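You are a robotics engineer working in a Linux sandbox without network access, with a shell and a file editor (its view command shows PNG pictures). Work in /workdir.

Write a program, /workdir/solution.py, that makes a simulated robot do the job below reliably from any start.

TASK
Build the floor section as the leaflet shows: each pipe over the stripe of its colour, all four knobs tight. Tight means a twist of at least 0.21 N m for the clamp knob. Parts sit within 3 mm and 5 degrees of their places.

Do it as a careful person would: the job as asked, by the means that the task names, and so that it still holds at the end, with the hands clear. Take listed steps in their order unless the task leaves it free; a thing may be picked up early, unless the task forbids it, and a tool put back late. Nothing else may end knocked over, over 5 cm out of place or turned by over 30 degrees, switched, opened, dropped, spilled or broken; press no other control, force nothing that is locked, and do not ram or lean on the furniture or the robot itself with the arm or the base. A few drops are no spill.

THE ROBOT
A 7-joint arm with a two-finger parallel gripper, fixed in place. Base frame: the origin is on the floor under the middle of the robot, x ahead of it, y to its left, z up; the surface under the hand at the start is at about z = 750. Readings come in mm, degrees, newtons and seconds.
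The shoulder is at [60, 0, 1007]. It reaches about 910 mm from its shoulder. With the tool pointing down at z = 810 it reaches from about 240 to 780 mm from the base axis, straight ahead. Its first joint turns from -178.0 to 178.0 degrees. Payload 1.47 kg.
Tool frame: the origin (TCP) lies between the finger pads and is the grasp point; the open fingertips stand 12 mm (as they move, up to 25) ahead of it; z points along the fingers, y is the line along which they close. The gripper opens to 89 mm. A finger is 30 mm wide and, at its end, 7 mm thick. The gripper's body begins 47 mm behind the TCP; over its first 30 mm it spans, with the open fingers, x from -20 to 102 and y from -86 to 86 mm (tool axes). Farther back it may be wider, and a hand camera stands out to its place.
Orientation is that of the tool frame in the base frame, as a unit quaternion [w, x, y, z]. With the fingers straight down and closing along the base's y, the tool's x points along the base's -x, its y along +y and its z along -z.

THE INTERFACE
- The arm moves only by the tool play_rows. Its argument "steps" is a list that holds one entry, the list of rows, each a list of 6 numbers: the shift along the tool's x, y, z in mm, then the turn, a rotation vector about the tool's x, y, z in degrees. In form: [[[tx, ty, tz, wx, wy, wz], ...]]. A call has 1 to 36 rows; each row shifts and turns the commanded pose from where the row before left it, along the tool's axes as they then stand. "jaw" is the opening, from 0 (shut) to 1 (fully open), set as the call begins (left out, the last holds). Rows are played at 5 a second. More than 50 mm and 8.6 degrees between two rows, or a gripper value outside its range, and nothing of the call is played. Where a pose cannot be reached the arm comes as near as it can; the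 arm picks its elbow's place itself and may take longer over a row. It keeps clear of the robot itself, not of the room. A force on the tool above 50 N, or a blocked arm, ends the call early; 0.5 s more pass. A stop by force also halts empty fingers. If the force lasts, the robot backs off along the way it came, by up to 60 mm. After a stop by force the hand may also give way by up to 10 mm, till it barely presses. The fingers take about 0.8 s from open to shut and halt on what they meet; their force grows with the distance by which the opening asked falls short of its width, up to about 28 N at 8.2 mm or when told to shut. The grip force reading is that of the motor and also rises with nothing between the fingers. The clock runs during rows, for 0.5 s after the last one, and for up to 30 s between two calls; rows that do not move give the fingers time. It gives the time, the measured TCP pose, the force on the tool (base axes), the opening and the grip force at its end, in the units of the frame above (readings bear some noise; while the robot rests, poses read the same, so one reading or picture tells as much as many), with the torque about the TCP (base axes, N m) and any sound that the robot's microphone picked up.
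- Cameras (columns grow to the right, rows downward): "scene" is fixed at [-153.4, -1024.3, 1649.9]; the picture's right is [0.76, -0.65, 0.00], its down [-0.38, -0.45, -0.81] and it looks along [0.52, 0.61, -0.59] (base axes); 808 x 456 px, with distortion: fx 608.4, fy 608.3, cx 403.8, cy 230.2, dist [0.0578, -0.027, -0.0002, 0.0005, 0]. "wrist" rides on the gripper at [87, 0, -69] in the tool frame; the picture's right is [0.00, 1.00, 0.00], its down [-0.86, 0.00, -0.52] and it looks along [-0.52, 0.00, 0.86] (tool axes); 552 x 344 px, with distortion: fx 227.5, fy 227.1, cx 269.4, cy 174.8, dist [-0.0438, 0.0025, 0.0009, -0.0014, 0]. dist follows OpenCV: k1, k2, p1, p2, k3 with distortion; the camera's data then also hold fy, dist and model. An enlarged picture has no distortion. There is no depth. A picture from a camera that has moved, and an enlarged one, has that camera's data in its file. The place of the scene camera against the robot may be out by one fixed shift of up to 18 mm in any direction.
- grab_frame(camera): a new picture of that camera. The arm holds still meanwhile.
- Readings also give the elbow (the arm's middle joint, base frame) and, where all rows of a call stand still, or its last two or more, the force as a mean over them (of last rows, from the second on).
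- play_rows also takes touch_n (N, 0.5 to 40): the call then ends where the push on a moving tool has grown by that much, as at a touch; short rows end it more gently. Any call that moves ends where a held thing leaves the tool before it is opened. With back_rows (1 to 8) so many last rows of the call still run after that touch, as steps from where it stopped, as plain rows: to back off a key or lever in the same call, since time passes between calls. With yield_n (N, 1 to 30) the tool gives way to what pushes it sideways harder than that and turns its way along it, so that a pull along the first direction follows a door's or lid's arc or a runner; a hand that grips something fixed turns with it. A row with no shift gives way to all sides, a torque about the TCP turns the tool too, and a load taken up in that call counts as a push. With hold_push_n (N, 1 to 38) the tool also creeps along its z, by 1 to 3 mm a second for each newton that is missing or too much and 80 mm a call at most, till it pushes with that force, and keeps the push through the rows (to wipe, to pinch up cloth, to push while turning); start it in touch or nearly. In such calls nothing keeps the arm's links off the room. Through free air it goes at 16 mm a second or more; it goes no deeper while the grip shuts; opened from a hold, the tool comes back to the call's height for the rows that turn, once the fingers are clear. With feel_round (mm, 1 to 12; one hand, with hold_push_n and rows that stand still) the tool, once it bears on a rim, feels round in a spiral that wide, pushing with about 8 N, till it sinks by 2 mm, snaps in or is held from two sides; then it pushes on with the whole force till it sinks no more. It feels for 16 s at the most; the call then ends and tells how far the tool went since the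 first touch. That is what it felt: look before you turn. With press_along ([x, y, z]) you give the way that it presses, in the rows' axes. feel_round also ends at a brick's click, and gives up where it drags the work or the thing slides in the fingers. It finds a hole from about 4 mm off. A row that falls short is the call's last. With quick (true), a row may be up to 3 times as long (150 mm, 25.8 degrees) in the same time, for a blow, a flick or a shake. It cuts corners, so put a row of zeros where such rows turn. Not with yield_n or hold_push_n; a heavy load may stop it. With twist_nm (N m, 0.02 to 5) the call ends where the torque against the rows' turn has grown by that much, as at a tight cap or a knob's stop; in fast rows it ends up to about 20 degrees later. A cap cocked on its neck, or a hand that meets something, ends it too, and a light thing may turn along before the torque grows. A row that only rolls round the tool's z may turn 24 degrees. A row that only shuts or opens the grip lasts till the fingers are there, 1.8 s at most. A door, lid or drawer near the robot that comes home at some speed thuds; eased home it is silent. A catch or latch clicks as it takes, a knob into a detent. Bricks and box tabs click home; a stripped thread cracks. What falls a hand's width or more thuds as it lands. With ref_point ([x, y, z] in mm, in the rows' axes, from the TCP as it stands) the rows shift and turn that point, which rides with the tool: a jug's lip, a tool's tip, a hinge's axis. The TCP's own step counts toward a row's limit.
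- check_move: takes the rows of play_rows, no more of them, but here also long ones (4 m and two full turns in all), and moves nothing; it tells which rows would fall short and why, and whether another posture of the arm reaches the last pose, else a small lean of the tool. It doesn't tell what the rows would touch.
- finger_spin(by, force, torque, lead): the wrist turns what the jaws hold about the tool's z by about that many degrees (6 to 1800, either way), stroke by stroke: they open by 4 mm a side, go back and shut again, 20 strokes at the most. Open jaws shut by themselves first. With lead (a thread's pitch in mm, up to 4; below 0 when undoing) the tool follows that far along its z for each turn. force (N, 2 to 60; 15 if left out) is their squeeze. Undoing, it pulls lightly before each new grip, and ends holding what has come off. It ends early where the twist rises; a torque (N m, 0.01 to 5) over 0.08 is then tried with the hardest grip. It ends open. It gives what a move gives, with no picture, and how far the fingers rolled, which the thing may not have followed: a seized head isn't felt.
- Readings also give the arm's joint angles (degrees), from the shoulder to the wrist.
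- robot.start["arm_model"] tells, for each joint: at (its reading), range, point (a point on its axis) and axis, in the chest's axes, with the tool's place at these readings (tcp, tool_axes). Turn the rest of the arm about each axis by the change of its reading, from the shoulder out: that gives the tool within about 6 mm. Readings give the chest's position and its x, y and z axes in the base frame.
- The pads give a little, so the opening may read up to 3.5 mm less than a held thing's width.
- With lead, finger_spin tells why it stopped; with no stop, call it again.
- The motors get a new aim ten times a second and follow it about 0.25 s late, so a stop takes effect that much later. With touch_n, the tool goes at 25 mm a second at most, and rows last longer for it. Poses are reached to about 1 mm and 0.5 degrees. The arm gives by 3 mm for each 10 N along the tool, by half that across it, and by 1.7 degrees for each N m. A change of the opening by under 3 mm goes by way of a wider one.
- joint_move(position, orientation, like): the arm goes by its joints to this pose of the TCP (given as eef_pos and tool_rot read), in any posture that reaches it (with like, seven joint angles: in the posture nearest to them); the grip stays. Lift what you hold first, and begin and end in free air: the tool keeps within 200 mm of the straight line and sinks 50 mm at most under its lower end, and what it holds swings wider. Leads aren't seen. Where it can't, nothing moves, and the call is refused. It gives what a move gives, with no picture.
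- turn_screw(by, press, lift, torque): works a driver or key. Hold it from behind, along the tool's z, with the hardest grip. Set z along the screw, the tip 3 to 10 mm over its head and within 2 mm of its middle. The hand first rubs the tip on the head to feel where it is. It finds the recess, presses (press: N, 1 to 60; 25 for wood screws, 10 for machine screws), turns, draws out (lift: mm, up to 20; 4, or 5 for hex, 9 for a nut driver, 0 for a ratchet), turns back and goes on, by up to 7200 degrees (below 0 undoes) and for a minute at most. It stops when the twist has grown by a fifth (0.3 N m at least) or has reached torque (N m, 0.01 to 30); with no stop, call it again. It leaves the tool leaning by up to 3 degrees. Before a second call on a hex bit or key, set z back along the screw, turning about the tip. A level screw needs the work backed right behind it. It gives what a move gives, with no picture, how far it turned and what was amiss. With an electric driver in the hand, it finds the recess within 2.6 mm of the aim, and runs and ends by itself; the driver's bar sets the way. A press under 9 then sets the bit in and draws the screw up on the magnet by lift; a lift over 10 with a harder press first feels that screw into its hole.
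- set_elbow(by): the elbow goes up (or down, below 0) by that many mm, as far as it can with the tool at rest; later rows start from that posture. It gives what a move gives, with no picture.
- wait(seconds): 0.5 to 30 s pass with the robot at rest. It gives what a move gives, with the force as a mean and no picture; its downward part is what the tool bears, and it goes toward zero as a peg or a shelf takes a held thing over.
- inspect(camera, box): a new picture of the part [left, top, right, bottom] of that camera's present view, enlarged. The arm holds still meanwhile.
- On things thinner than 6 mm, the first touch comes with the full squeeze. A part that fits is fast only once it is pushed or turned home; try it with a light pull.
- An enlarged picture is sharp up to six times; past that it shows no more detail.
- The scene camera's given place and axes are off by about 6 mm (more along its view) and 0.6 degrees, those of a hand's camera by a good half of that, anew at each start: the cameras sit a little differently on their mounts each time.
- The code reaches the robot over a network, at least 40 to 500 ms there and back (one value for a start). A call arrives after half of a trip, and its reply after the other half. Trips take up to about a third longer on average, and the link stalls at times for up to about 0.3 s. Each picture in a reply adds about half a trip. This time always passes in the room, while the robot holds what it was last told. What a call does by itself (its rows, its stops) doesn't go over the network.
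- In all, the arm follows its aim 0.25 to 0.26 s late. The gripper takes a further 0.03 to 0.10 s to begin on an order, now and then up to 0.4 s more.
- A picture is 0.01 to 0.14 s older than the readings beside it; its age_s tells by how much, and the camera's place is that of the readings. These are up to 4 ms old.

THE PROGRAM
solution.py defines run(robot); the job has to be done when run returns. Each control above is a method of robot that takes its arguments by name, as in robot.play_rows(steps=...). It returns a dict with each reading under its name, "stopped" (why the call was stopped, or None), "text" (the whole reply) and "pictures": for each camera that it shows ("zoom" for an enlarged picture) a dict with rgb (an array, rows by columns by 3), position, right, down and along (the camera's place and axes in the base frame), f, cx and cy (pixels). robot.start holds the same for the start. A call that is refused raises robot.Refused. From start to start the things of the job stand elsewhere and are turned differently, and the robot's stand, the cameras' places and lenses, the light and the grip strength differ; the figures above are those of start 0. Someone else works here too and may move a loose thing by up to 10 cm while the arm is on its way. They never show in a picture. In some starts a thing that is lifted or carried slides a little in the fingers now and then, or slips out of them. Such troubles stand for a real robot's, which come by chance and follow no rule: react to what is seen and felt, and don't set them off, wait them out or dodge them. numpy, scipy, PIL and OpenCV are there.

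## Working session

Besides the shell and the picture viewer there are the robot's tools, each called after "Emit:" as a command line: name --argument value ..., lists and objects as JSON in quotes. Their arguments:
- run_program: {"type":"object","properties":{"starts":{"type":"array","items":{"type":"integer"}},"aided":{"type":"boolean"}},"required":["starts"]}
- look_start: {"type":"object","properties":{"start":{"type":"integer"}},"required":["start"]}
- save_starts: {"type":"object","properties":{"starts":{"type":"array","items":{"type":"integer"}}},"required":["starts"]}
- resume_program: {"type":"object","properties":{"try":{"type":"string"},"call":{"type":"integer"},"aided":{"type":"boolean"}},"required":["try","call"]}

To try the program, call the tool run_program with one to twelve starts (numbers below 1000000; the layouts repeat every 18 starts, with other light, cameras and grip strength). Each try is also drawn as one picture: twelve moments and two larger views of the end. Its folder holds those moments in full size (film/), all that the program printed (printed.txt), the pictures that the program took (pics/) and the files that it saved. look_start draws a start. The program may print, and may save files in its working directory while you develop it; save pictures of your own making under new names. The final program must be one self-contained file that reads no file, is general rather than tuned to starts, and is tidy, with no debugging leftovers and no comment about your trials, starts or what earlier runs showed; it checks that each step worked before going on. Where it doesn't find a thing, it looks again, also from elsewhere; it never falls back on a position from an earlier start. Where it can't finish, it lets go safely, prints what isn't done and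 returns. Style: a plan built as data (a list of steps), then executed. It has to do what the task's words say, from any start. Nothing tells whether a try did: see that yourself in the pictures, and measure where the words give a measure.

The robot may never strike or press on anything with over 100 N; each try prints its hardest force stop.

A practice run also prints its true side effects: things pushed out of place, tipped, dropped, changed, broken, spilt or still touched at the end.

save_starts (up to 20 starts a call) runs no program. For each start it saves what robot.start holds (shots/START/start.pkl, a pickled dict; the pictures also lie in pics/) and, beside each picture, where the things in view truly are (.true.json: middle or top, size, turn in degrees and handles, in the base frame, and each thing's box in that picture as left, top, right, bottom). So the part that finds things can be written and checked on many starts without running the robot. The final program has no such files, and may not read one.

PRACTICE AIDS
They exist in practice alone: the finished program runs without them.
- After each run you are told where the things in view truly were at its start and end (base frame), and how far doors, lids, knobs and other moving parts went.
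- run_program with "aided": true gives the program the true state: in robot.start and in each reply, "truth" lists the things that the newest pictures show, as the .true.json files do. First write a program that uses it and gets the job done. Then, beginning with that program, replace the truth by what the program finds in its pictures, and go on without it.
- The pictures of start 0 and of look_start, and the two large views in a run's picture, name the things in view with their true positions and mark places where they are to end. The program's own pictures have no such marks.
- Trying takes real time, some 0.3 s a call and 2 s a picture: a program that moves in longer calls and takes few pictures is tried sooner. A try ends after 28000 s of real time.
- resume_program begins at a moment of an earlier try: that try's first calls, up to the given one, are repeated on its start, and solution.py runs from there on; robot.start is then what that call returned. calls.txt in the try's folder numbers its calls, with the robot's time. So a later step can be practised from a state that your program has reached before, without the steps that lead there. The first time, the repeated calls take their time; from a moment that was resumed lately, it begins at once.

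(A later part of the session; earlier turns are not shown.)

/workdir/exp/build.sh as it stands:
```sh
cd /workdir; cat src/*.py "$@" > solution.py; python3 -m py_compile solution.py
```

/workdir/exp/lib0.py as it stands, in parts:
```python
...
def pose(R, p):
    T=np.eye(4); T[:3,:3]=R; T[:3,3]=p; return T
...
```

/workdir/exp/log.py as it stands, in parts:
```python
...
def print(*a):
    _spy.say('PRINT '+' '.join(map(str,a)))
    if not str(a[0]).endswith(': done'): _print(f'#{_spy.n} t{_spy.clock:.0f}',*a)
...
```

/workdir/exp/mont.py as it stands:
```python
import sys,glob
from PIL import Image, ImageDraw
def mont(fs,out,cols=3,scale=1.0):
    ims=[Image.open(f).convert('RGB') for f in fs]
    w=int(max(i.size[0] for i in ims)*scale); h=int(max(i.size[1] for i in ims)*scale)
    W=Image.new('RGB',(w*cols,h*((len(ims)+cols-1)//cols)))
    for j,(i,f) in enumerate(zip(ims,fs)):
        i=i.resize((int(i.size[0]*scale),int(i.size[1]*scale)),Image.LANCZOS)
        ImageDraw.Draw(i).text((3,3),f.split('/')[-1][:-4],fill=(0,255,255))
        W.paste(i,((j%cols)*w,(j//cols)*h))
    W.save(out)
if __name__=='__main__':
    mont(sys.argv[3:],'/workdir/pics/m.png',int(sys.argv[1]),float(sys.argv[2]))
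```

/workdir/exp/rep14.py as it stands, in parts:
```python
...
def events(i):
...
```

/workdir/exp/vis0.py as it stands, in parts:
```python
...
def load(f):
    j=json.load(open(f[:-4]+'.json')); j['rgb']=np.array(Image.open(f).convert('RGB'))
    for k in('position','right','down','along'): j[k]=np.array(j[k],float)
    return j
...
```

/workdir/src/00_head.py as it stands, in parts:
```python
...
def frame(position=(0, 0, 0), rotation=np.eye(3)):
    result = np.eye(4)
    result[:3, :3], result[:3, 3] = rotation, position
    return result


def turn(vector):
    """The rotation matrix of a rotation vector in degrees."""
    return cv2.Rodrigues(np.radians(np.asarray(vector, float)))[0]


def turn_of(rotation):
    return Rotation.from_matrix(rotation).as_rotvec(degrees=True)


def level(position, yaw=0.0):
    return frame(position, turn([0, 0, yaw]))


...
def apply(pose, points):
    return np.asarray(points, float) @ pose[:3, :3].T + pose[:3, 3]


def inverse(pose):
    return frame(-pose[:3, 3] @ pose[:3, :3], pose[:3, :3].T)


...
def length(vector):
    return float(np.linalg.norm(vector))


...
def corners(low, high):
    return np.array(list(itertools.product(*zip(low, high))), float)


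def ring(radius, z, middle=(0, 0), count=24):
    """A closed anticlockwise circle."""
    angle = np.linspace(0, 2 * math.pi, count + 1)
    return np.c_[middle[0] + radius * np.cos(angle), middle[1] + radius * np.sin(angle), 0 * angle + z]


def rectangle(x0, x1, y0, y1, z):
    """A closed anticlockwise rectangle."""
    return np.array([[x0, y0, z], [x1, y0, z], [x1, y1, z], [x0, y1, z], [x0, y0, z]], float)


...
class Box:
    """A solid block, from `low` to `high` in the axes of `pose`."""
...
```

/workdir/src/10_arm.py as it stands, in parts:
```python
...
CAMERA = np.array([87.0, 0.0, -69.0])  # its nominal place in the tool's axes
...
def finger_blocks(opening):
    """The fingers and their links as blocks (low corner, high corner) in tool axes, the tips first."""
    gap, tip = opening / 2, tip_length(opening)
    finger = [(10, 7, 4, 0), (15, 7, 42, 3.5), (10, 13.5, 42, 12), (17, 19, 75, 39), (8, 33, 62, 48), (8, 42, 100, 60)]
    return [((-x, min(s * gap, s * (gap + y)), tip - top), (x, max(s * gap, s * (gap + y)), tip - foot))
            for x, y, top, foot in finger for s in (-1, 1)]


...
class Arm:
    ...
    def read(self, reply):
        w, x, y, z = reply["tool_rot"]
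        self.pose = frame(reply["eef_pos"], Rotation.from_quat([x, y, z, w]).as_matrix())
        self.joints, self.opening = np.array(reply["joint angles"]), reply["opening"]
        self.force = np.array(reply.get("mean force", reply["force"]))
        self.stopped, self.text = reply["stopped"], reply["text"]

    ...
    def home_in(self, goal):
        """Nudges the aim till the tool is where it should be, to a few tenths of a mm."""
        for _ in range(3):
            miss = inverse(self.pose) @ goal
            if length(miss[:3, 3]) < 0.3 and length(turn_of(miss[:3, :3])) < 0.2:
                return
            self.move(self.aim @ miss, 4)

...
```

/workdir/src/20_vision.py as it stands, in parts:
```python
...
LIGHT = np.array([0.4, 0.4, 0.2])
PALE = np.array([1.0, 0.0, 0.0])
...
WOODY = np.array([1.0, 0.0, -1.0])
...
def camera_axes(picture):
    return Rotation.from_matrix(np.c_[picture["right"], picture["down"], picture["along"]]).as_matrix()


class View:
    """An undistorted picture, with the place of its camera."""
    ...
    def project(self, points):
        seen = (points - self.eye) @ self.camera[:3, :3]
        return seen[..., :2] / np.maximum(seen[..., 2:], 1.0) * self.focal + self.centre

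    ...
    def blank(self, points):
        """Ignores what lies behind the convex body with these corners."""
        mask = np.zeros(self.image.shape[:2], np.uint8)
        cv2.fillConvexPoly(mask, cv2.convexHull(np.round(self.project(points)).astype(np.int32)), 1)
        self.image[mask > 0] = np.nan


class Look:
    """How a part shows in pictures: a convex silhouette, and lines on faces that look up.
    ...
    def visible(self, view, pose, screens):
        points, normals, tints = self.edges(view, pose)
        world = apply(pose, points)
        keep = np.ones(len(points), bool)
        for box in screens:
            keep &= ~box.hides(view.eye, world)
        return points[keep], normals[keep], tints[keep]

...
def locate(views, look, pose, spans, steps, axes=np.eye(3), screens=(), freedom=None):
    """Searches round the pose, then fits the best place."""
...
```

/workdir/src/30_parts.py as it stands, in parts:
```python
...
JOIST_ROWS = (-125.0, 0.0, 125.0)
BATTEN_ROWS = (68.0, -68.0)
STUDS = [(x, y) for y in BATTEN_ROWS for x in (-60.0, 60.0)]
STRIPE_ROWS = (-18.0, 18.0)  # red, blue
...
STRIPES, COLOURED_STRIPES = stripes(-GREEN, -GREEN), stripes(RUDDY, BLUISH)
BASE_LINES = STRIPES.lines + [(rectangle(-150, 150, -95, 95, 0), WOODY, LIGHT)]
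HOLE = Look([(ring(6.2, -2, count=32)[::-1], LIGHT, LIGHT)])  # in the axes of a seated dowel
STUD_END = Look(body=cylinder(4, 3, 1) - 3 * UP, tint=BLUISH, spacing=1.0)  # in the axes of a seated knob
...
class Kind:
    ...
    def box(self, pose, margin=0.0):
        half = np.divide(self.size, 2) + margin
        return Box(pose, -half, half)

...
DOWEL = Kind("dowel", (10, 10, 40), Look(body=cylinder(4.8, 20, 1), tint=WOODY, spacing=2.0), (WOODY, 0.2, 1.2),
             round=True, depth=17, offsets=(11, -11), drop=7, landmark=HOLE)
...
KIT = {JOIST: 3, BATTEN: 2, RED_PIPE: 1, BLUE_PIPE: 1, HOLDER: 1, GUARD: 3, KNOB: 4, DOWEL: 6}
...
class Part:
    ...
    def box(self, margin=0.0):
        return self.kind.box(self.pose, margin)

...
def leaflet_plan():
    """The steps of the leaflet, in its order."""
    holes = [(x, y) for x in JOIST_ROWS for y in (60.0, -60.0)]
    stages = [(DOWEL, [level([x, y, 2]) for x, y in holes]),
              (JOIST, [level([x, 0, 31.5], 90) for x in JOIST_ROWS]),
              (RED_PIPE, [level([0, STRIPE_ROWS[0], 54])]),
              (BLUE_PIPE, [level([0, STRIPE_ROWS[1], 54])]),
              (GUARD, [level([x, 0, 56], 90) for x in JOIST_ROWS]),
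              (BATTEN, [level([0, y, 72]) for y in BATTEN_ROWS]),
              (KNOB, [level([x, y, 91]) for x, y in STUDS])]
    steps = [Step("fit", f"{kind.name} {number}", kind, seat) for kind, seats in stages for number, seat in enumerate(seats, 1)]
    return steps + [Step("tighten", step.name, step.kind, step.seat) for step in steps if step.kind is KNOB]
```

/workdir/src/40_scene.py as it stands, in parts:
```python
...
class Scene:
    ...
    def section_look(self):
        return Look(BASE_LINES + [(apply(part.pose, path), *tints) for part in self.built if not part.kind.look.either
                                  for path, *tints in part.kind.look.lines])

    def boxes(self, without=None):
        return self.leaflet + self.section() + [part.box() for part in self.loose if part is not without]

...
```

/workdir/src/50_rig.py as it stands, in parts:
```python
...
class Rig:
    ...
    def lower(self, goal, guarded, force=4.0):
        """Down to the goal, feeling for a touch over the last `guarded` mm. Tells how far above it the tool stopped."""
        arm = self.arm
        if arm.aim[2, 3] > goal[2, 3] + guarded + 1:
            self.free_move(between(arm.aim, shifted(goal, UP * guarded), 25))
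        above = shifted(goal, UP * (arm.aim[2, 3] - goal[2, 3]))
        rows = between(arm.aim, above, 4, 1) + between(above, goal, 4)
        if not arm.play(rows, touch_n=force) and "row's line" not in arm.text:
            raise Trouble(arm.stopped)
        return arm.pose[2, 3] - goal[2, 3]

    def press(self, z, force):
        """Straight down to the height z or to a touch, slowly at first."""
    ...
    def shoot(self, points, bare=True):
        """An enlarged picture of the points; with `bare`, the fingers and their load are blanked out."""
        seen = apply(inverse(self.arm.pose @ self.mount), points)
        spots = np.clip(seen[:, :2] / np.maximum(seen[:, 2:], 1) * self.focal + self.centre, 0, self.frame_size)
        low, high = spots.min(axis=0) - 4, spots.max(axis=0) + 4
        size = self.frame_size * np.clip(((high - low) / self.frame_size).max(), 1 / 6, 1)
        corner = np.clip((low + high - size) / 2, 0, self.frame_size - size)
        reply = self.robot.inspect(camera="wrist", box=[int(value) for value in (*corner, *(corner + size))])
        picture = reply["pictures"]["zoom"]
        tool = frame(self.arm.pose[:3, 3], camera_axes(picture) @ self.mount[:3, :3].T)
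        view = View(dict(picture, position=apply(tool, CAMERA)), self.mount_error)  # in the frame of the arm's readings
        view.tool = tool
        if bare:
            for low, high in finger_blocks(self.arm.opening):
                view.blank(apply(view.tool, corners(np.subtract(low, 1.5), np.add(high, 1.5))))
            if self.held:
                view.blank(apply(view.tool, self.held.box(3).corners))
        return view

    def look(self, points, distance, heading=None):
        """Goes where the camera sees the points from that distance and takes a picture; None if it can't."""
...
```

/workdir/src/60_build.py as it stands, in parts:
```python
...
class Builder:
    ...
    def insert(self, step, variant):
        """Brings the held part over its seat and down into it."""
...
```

```bash
cd /workdir && cat exp/pic.py; sed -n 1,60p exp/rep14.py; cat exp/vis0.py; grep -n calibrate runs/016_start2/log.txt
```

```text
"""pic.py RUN cols scale call...  : montage of the pictures taken at these call numbers of log.txt"""
import sys,re,glob
sys.path.insert(0,'/workdir/exp')
from mont import mont
def files(run):
    txt=open(run+'/log.txt').read()
    moved={int(n) for n in re.findall(r'^   #(\d+) ',txt,re.M)}|{int(n) for n in re.findall(r'^#(\d+) t\d+ REFUSED',txt,re.M)}
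    last=max(int(n) for n in re.findall(r'#(\d+) t',txt))
    return dict(zip([n for n in range(1,last+2) if n not in moved],sorted(glob.glob(run+'/pics/*zoom.png'))))
if __name__=='__main__':
    F=files('/workdir/runs/'+sys.argv[1]); mont([F[int(n)] for n in sys.argv[4:]],'/workdir/pics/m.png',int(sys.argv[2]),float(sys.argv[3]))
import sys,glob,pickle,json,re
sys.path.insert(0,'/workdir/exp')
from vis0 import load
from pic import files
exec(''.join(open(f).read() for f in sorted(glob.glob('/workdir/src/*.py'))))
np.set_printoptions(suppress=True,linewidth=200,precision=1)
K={k.name:k for k in KIT}
def vec(s): return np.array([float(x) for x in re.findall(r'-?\d+\.?\d*(?:e-?\d+)?',s)])
def tw(v): return frame(v[:3],turn(v[3:]))
MR=turn([-24.4,-24.4,87.57]); MP=np.array([86.8,0,-69.3])
def events(i):
    run=f'/workdir/runs/014_start{i}'; F=files(run)
    st=pickle.load(open(f'/workdir/shots/{i}/start.pkl','rb')); p=st['pictures']['wrist']
    b=p['position']-(np.array(st['eef_pos'])+pointing(180)@MP)
    E=[]; plan={s.name:s for s in leaflet_plan()}; built=[]; eef=None
    for l in open(run+'/log.txt'):
        m=re.match(r'   #\d+ .*?\} \[(.*?)\] F',l)
        if m: eef=vec(m[1])
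        m=re.match(r'#(\d+) t\d+ (\w+) (.*)',l)
        if not m: continue
        n,what,rest=int(m[1]),m[2],m[3]
        def view():
            p=load(F[n]); p['position']=p['position']-b; v=View(p,err); v.tool=v.given@inverse(frame(MP,MR)); v.rgb=p['rgb']; v.age=p['age_s']; return v
        if what=='calibrate_camera': err=vec(rest)[:6]; base=shifted(tw(vec(rest)[6:]),-b*[1,1,0])
        if what=='take':
            k=K[rest.split(' at ')[0]]; P=tw(vec(rest.split(' at ')[1])[:6]); H=tw(vec(rest.split('held')[1]))
            R=P[:3,:3]@H[:3,:3].T; H[0,3]+=(R.T@-b)[0]
        if what=='track_base':
            base=shifted(tw(vec(rest)),-b*[1,1,0]); v=view(); E.append(dict(what=what,n=n,view=v,base=base,built=list(built),kind=k,hold=H.copy(),drift=v.tool[:3,3]-eef))
        if what=='check_hold': E.append(dict(what=what,n=n,view=view(),kind=k,hold=H.copy(),base=base,built=list(built)))
        if what=='check_seat':
            s=plan[rest.split(' sup')[0]]; E.append(dict(what=what,n=n,view=view(),kind=s.kind,step=s,base=base,built=list(built))); built.append(Part(s.kind,s.seat))
    return E
def draw(v,look,pose,col,img=None,screens=()):
    img=v.rgb.copy() if img is None else img
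    pts=look.visible(v,pose,screens)[0]
    for u in v.project(apply(pose,pts)): cv2.circle(img,tuple(np.round(u*16).astype(int)),14,col,-1,cv2.LINE_AA,4)
    return img
def sheet(ims,cols=3,scale=.85,out='/workdir/pics/m.png'):
    ims=[cv2.resize(cv2.copyMakeBorder(i[:347,:552],0,max(0,347-i.shape[0]),0,max(0,552-i.shape[1]),0),None,fx=scale,fy=scale,interpolation=cv2.INTER_AREA) for i in ims]
    while len(ims)%cols: ims.append(0*ims[0])
    cv2.imwrite(out,np.vstack([np.hstack(ims[i:i+cols]) for i in range(0,len(ims),cols)])[...,::-1])
if __name__=='__main__':
  for i in (0,1,2,4):
    print('==',i); out={}
    for e in events(i):
        v=e['view']
        if e['what']=='track_base': out.setdefault('drift',[]).append(f"{length(e['drift']):.1f}")
        if e['what']=='check_hold':
            k=e['kind']; P=v.tool@e['hold']
            fit=locate([v],k.look.anywhere(),P,[3,0,3,0,3,0],[.5,1,.5,1,1,1],v.tool[:3,:3],freedom=[3,.5,3,0,3,0]); H=inverse(v.tool)@fit.pose
            d=H[:3,3]-e['hold'][:3,3]
            out.setdefault(k.name,[]).append(f"{fit.support:.2f}({d[0]:.1f},{d[1]:.1f},{d[2]:.1f},r{turn_of(H[:3,:3]@e['hold'][:3,:3].T)[1]:.1f})")
    for k,o in out.items(): print(k,' '.join(o))
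import json,glob,numpy as np,cv2,pickle,math
from PIL import Image
from scipy.spatial.transform import Rotation as Rot
from scipy.optimize import least_squares
from scipy.ndimage import map_coordinates
def load(f):
    j=json.load(open(f[:-4]+'.json')); j['rgb']=np.array(Image.open(f).convert('RGB'))
    for k in('position','right','down','along'): j[k]=np.array(j[k],float)
    return j
def cam(p,d=np.zeros(6)):
    R=Rot.from_matrix(np.c_[p['right'],p['down'],p['along']]).as_matrix()
    return R@Rot.from_rotvec(np.radians(d[3:6])).as_matrix(), p['position']+R@d[:3]
def proj(p,X,d=np.zeros(6)):
    R,c=cam(p,d); Y=(np.asarray(X)-c)@R
    return Y[...,:2]/Y[...,2:]*p['f']+[p['cx'],p['cy']]
def back(p,uv,z,d=np.zeros(6)):
    R,c=cam(p,d); uv=np.asarray(uv,float)
    v=np.concatenate([(uv-[p['cx'],p['cy']])/p['f'],np.ones(uv.shape[:-1]+(1,))],-1)@R.T
    return c+v*((z-c[2])/v[...,2:])
def ortho(p,c,yaw,w,h,z,res,d=np.zeros(6)):
    u,v=np.meshgrid((np.arange(int(w/res))-w/res/2+.5)*res,(np.arange(int(h/res))-h/res/2+.5)*res)
    a=math.radians(yaw); X=np.stack([c[0]+u*math.cos(a)+v*math.sin(a),c[1]+u*math.sin(a)-v*math.cos(a),0*u+z],-1)
    m=proj(p,X,d).astype(np.float32); return cv2.remap(p['rgb'],m[...,0],m[...,1],cv2.INTER_CUBIC)
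17:#16 t38 calibrate_camera [5.24, -4.24, 2.87, 0.16, 0.21, -0.13] base [443.7  73.5 776.    0.    0.  -83.2]
```

```bash
cd /workdir && cat > exp/rep.py <<'E'
import sys,glob,pickle,json,re,types
sys.path.insert(0,'/workdir/exp')
from vis0 import load
exec(''.join(open(f).read() for f in sorted(glob.glob('/workdir/src/*.py'))))
np.set_printoptions(suppress=True,linewidth=200,precision=1)
K={k.name:k for k in KIT}
def vec(s): return np.array([float(x) for x in re.findall(r'-?\d+\.?\d*(?:e-?\d+)?',s)])
def tw(v): return frame(v[:3],turn(v[3:]))
def wt(T): return np.r_[T[:3,3],turn_of(T[:3,:3])]
class Run:
    def __init__(s,name):
        s.dir='/workdir/runs/'+name; s.st=pickle.load(open(s.dir+'/state.pkl','rb'))
        s.F=dict(zip(sorted(s.st),sorted(glob.glob(s.dir+'/pics/*zoom.png')))); s.log=open(s.dir+'/log.txt').read()
    def calls(s,what): return [(int(n),r) for n,r in re.findall(r'^#(\d+) t\d+ '+what+' (.*)',s.log,re.M)]
    def held(s,n):
        h=s.st[n]['held']; return Part(K[h[0][0]],h[0][1]) if h else None
    def view(s,n,bare=True,err=None):
        S=s.st[n]; p=load(s.F[n]); tool=frame(S['eef'],camera_axes(p)@S['mount'][:3,:3].T)
        v=View(dict(p,position=apply(tool,CAMERA)),S['err'] if err is None else err); v.tool=tool; v.rgb=p['rgb']; v.op=S['op']
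        if bare:
            for low,high in finger_blocks(S['op']): v.blank(apply(tool,corners(np.subtract(low,1.5),np.add(high,1.5))))
            if s.held(n): v.blank(apply(tool,s.held(n).box(3).corners))
        return v
    def scene(s,n):
        S=s.st[n]; sc=Scene(np.array([60.,0,1007])); sc.base,sc.floor,sc.table_colour=S['base'],S['floor'],S['colour']
        sc.leaflet=[Box(p,-h,h) for p,h in S['leaflet']]
        sc.loose=[Part(K[k],p) for k,p in S['loose']]; sc.built=[Part(K[k],p) for k,p in S['built']]
        return sc
    def truth(s,n,name=''): return [t for t in s.st[n]['truth'] or [] if name in t['name']]
def draw(v,look,pose,col,img=None,screens=()):
    img=v.rgb.copy() if img is None else img
    pts=look.visible(v,pose,screens)[0]
    for u in v.project(apply(pose,pts)): cv2.circle(img,tuple(np.round(u*16).astype(int)),14,col,-1,cv2.LINE_AA,4)
    return img
def sheet(ims,cols=3,scale=.85,out='/workdir/pics/m.png'):
    ims=[cv2.resize(cv2.copyMakeBorder(i[:347,:552],0,max(0,347-i.shape[0]),0,max(0,552-i.shape[1]),0),None,fx=scale,fy=scale,interpolation=cv2.INTER_AREA) for i in ims]
    while len(ims)%cols: ims.append(0*ims[0])
    cv2.imwrite(out,np.vstack([np.hstack(ims[i:i+cols]) for i in range(0,len(ims),cols)])[...,::-1])
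if __name__=='__main__':
    R=Run(sys.argv[1]); ims=[]
    for n in sys.argv[4:]:
        im=R.view(int(n)).rgb.copy(); cv2.putText(im,n,(4,18),0,.6,(255,0,0),2); ims.append(im)
    sheet(ims,int(sys.argv[2]),float(sys.argv[3]))
E
cat > /tmp/a.py <<'E'
exec(open('/workdir/exp/rep.py').read().split("if __name__")[0])
R=Run('016_start2'); ims=[]
for n,r in R.calls('track_base'):
    v=R.view(n); sc=R.scene(n); look=sc.section_look()
    b=R.truth(n,'base')[0]; T=level([*b['centre'][:2],776],b['yaw'] if 'yaw' in b else b['turn'])
    fit=locate([v],look,sc.base,[4,4,0,0,0,2],[1,1,1,1,1,.5],screens=sc.boxes())
    print(n,r,fit.support,fit.count,b['centre'],wt(inverse(T)@fit.pose))
    im=draw(v,look,fit.pose,(0,255,0),None,sc.boxes()); ims.append(im)
print(b)
sheet(ims[:4],2,1.3)
E
OMP_NUM_THREADS=1 python3 /tmp/a.py
```

```text
57 True [443.21, 73.49, -83.23] 0.8492307692307692 325 [444.0, 74.0, 808.0] [ 0.4 -0.8 -0.   0.   0.  -0.2]
71 True [443.42, 72.31, -83.2] 0.6488294314381271 299 [444.0, 74.0, 808.0] [ 1.6 -0.8 -0.   0.   0.  -0.2]
80 True [443.45, 75.83, -83.16] 0.7608695652173914 414 [444.0, 74.0, 808.0] [-1.9 -0.3 -0.   0.   0.  -0.2]
88 True [443.32, 75.07, -83.2] 0.7601918465227818 417 [444.0, 74.0, 808.0] [-1.1 -0.5 -0.   0.   0.  -0.2]
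102 True [443.19, 75.12, -83.17] 0.7910798122065728 426 [444.0, 74.0, 808.0] [-1.2 -0.7 -0.   0.   0.  -0.2]
{'name': 'floor section base', 'centre': [444.0, 74.0, 808.0], 'size': [300.0, 190.0, 117.0], 'yaw': -83.0, 'tilt': 0, 'foot_top_z': [750.0, 867.0]}
```

View /workdir/pics/m.png

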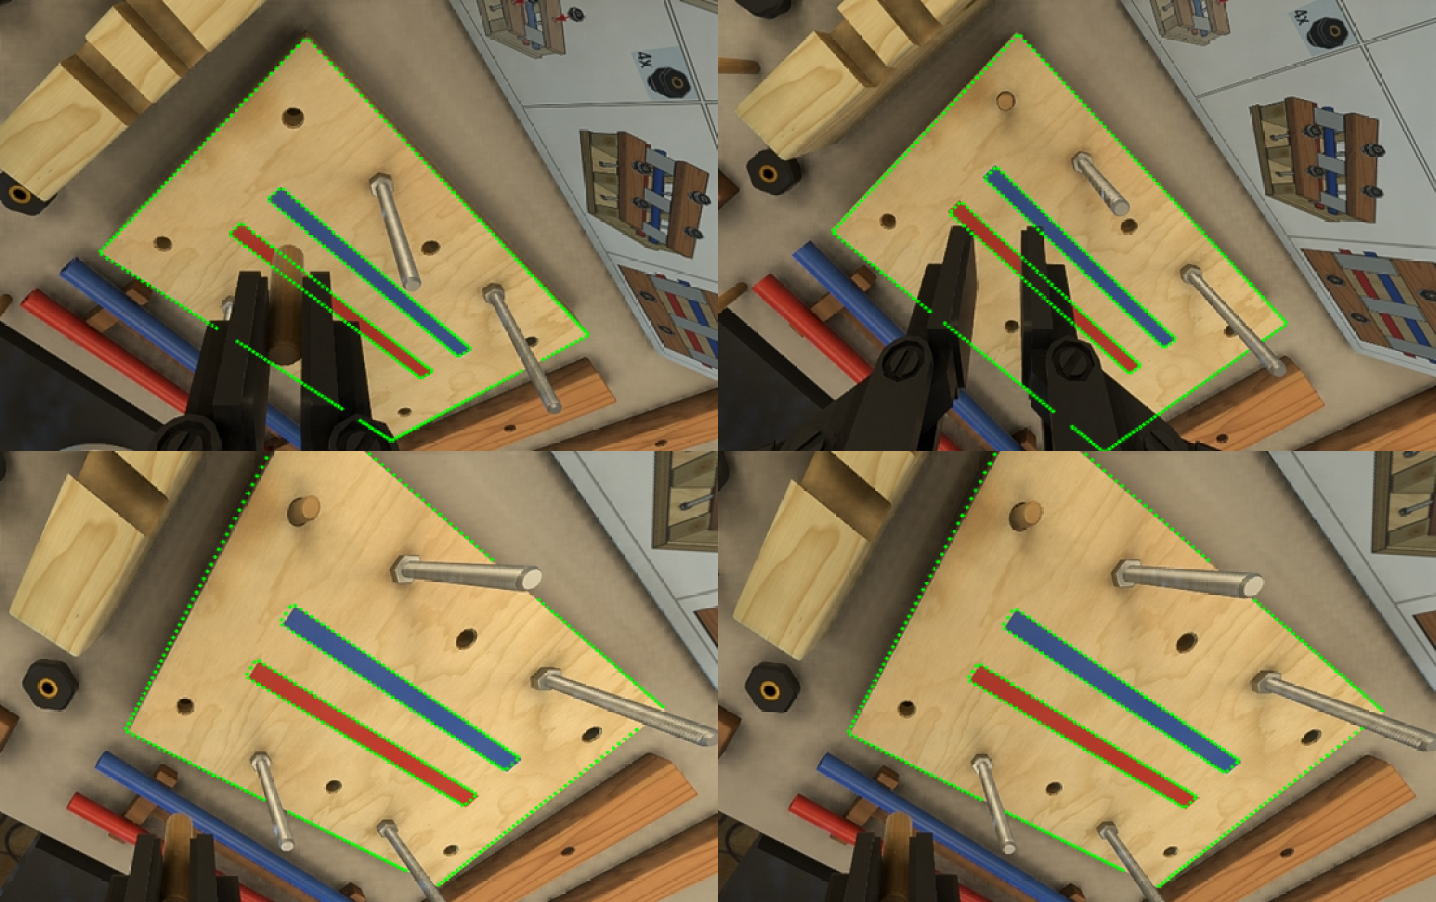

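```bash
cd /workdir && cat > /tmp/a.py <<'E'
exec(open('/workdir/exp/rep.py').read().split("if __name__")[0])
R=Run('016_start2')
holes=[(ring(6.2,0,(x,y),16)[::-1],LIGHT,LIGHT) for x in JOIST_ROWS for y in (60,-60)]
for name,lines in dict(woody=BASE_LINES,pale=STRIPES.lines+[(rectangle(-150,150,-95,95,0),PALE,LIGHT)],mix=STRIPES.lines+[(rectangle(-150,150,-95,95,0),PALE+WOODY*.5,LIGHT)],
   paleholes=STRIPES.lines+[(rectangle(-150,150,-95,95,0),PALE,LIGHT)]+holes,holes=holes).items():
  o=[]
  for n,r in R.calls('track_base'):
    v=R.view(n); sc=R.scene(n); look=Look(lines)
    T=level([443.7,73.5,776],-83.2)
    fit=locate([v],look,sc.base,[4,4,0,0,0,2],[1,1,1,1,1,.5],screens=sc.boxes())
    o.append(f'{fit.support:.2f} {wt(inverse(T)@fit.pose)[[0,1,5]]}')
  print(name,*o)
E
OMP_NUM_THREADS=1 python3 /tmp/a.py
cat > /tmp/b.py <<'E'
exec(open('/workdir/exp/rep14.py').read().split("if __name__")[0])
holes=[(ring(6.2,0,(x,y),16)[::-1],LIGHT,LIGHT) for x in JOIST_ROWS for y in (60,-60)]
for i in (0,1,2,4):
  E=[e for e in events(i) if e['what']=='check_seat' and e['kind'] is DOWEL]; T=events(i)[0]['base']
  for name,lines in dict(woody=BASE_LINES,pale=STRIPES.lines+[(rectangle(-150,150,-95,95,0),PALE,LIGHT)]).items(): pass
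  print(i,[ (e['n'],e['view'].rgb.shape) for e in E][:2])
E

```

```text
woody 0.85 [-0.  -0.5 -0. ] 0.65 [ 1.1 -0.4  0. ] 0.76 [-2.3  0.   0. ] 0.76 [-1.6 -0.2  0. ] 0.79 [-1.7 -0.3  0. ]
pale 1.00 [ 0.  -0.5 -0. ] 1.00 [-0.2 -0.4 -0. ] 0.98 [-0.3 -0.1 -0. ] 0.98 [-0.1 -0.3 -0.1] 0.96 [-0.2 -0.3 -0. ]
mix 1.00 [ 0.  -0.5 -0. ] 1.00 [-0.2 -0.4 -0. ] 0.98 [-0.2 -0.1 -0. ] 0.98 [-0.  -0.3 -0.1] 0.96 [-0.1 -0.3 -0. ]
paleholes 1.00 [-0.  -0.5 -0.1] 1.00 [-0.2 -0.4 -0. ] 0.99 [-0.3 -0.1  0. ] 0.99 [-0.  -0.3 -0. ] 0.96 [-0.2 -0.3 -0. ]
holes 1.00 [-0.1 -0.5 -0.1] 1.00 [-0.1 -0.1  0. ] 1.00 [-0.3  0.   0.1] 0.98 [ 0.  -0.2  0. ] 1.00 [-0.1 -0.3  0.1]
```

```bash
cd /workdir && ls shots | tr '\n' ' '; python3 - <<'E'
import sys,glob
sys.path.insert(0,'exp')
from mont import mont
fs=[sorted(glob.glob(f'shots/{i}/pics/*wrist.png'))[0] for i in range(18)]
mont(fs,'pics/m.png',6,0.45)
E
```

```text
0 1 10 11 12 13 14 15 16 17 2 3 4 5 6 7 8 9 
```

View /workdir/pics/m.png

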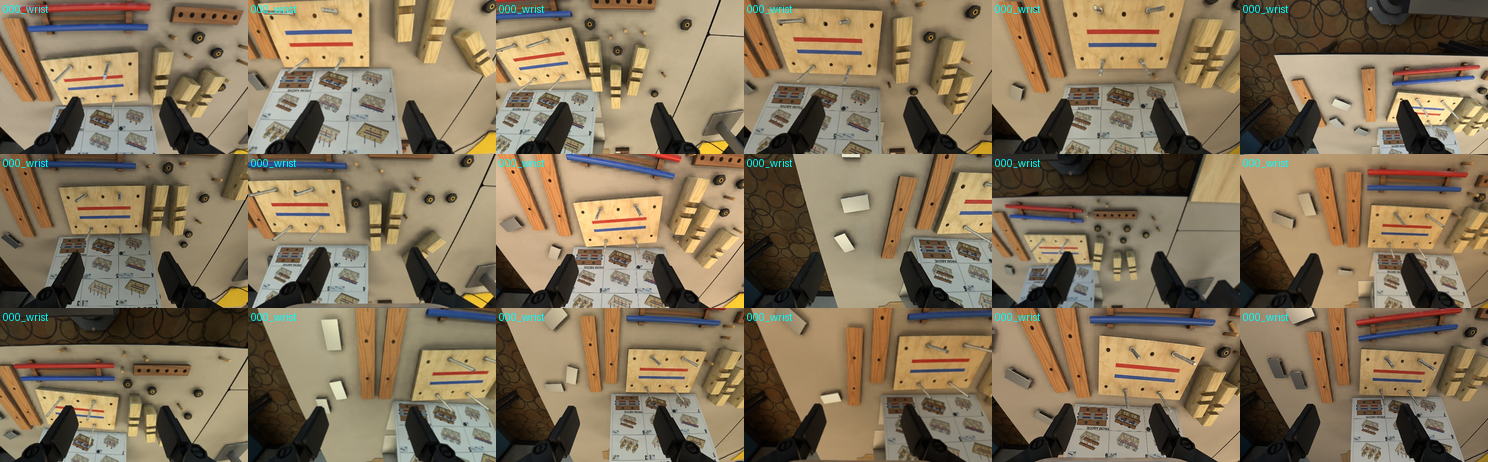

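```bash
cd /workdir && python3 - <<'E'
p='src/30_parts.py'; s=open(p).read()
s=s.replace('''BASE_LINES = STRIPES.lines + [(rectangle(-150, 150, -95, 95, 0), WOODY, LIGHT)]
''','''BASE_LINES = (STRIPES.lines + [(rectangle(-150, 150, -95, 95, 0), PALE, LIGHT)]
              + [(ring(6.2, 0, hole, 16)[::-1], LIGHT, LIGHT) for hole in HOLES])
''')
s=s.replace('''BATTEN_ROWS = (68.0, -68.0)
''','''HOLES = [(x, y) for x in JOIST_ROWS for y in (60.0, -60.0)]
BATTEN_ROWS = (68.0, -68.0)
''')
s=s.replace('''    holes = [(x, y) for x in JOIST_ROWS for y in (60.0, -60.0)]
''','').replace("for x, y in holes]","for x, y in HOLES]")
open(p,'w').write(s)
p='src/50_rig.py'; s=open(p).read()
s=s.replace('''feeling for a touch over the last `guarded` mm. Tells how far above it the tool stopped."""''','''feeling for a touch over the last `guarded` mm. Tells how far above it a touch came, or 0."""''')
s=s.replace('''        return arm.pose[2, 3] - goal[2, 3]

    def press''','''        return arm.pose[2, 3] - goal[2, 3] if arm.stopped else 0.0

    def press''')
s=s.replace('''        picture = reply["pictures"]["zoom"]
''','''        picture = reply["pictures"]["zoom"]
''')
open(p,'w').write(s)
p='src/10_arm.py'; s=open(p).read()
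s=s.replace('''        for _ in range(3):
            miss = inverse(self.pose) @ goal
            if length(miss[:3, 3]) < 0.3 and length(turn_of(miss[:3, :3])) < 0.2:''','''        for _ in range(3):
            miss = inverse(self.pose) @ goal
            if length((goal - self.pose)[:2, 3]) < 0.4 and length(turn_of(miss[:3, :3])) < 0.3:''')
open(p,'w').write(s)
E
sed -i '/pic off/d' exp/log.py; sh exp/build.sh exp/log.py
```

```text
(no output)
```

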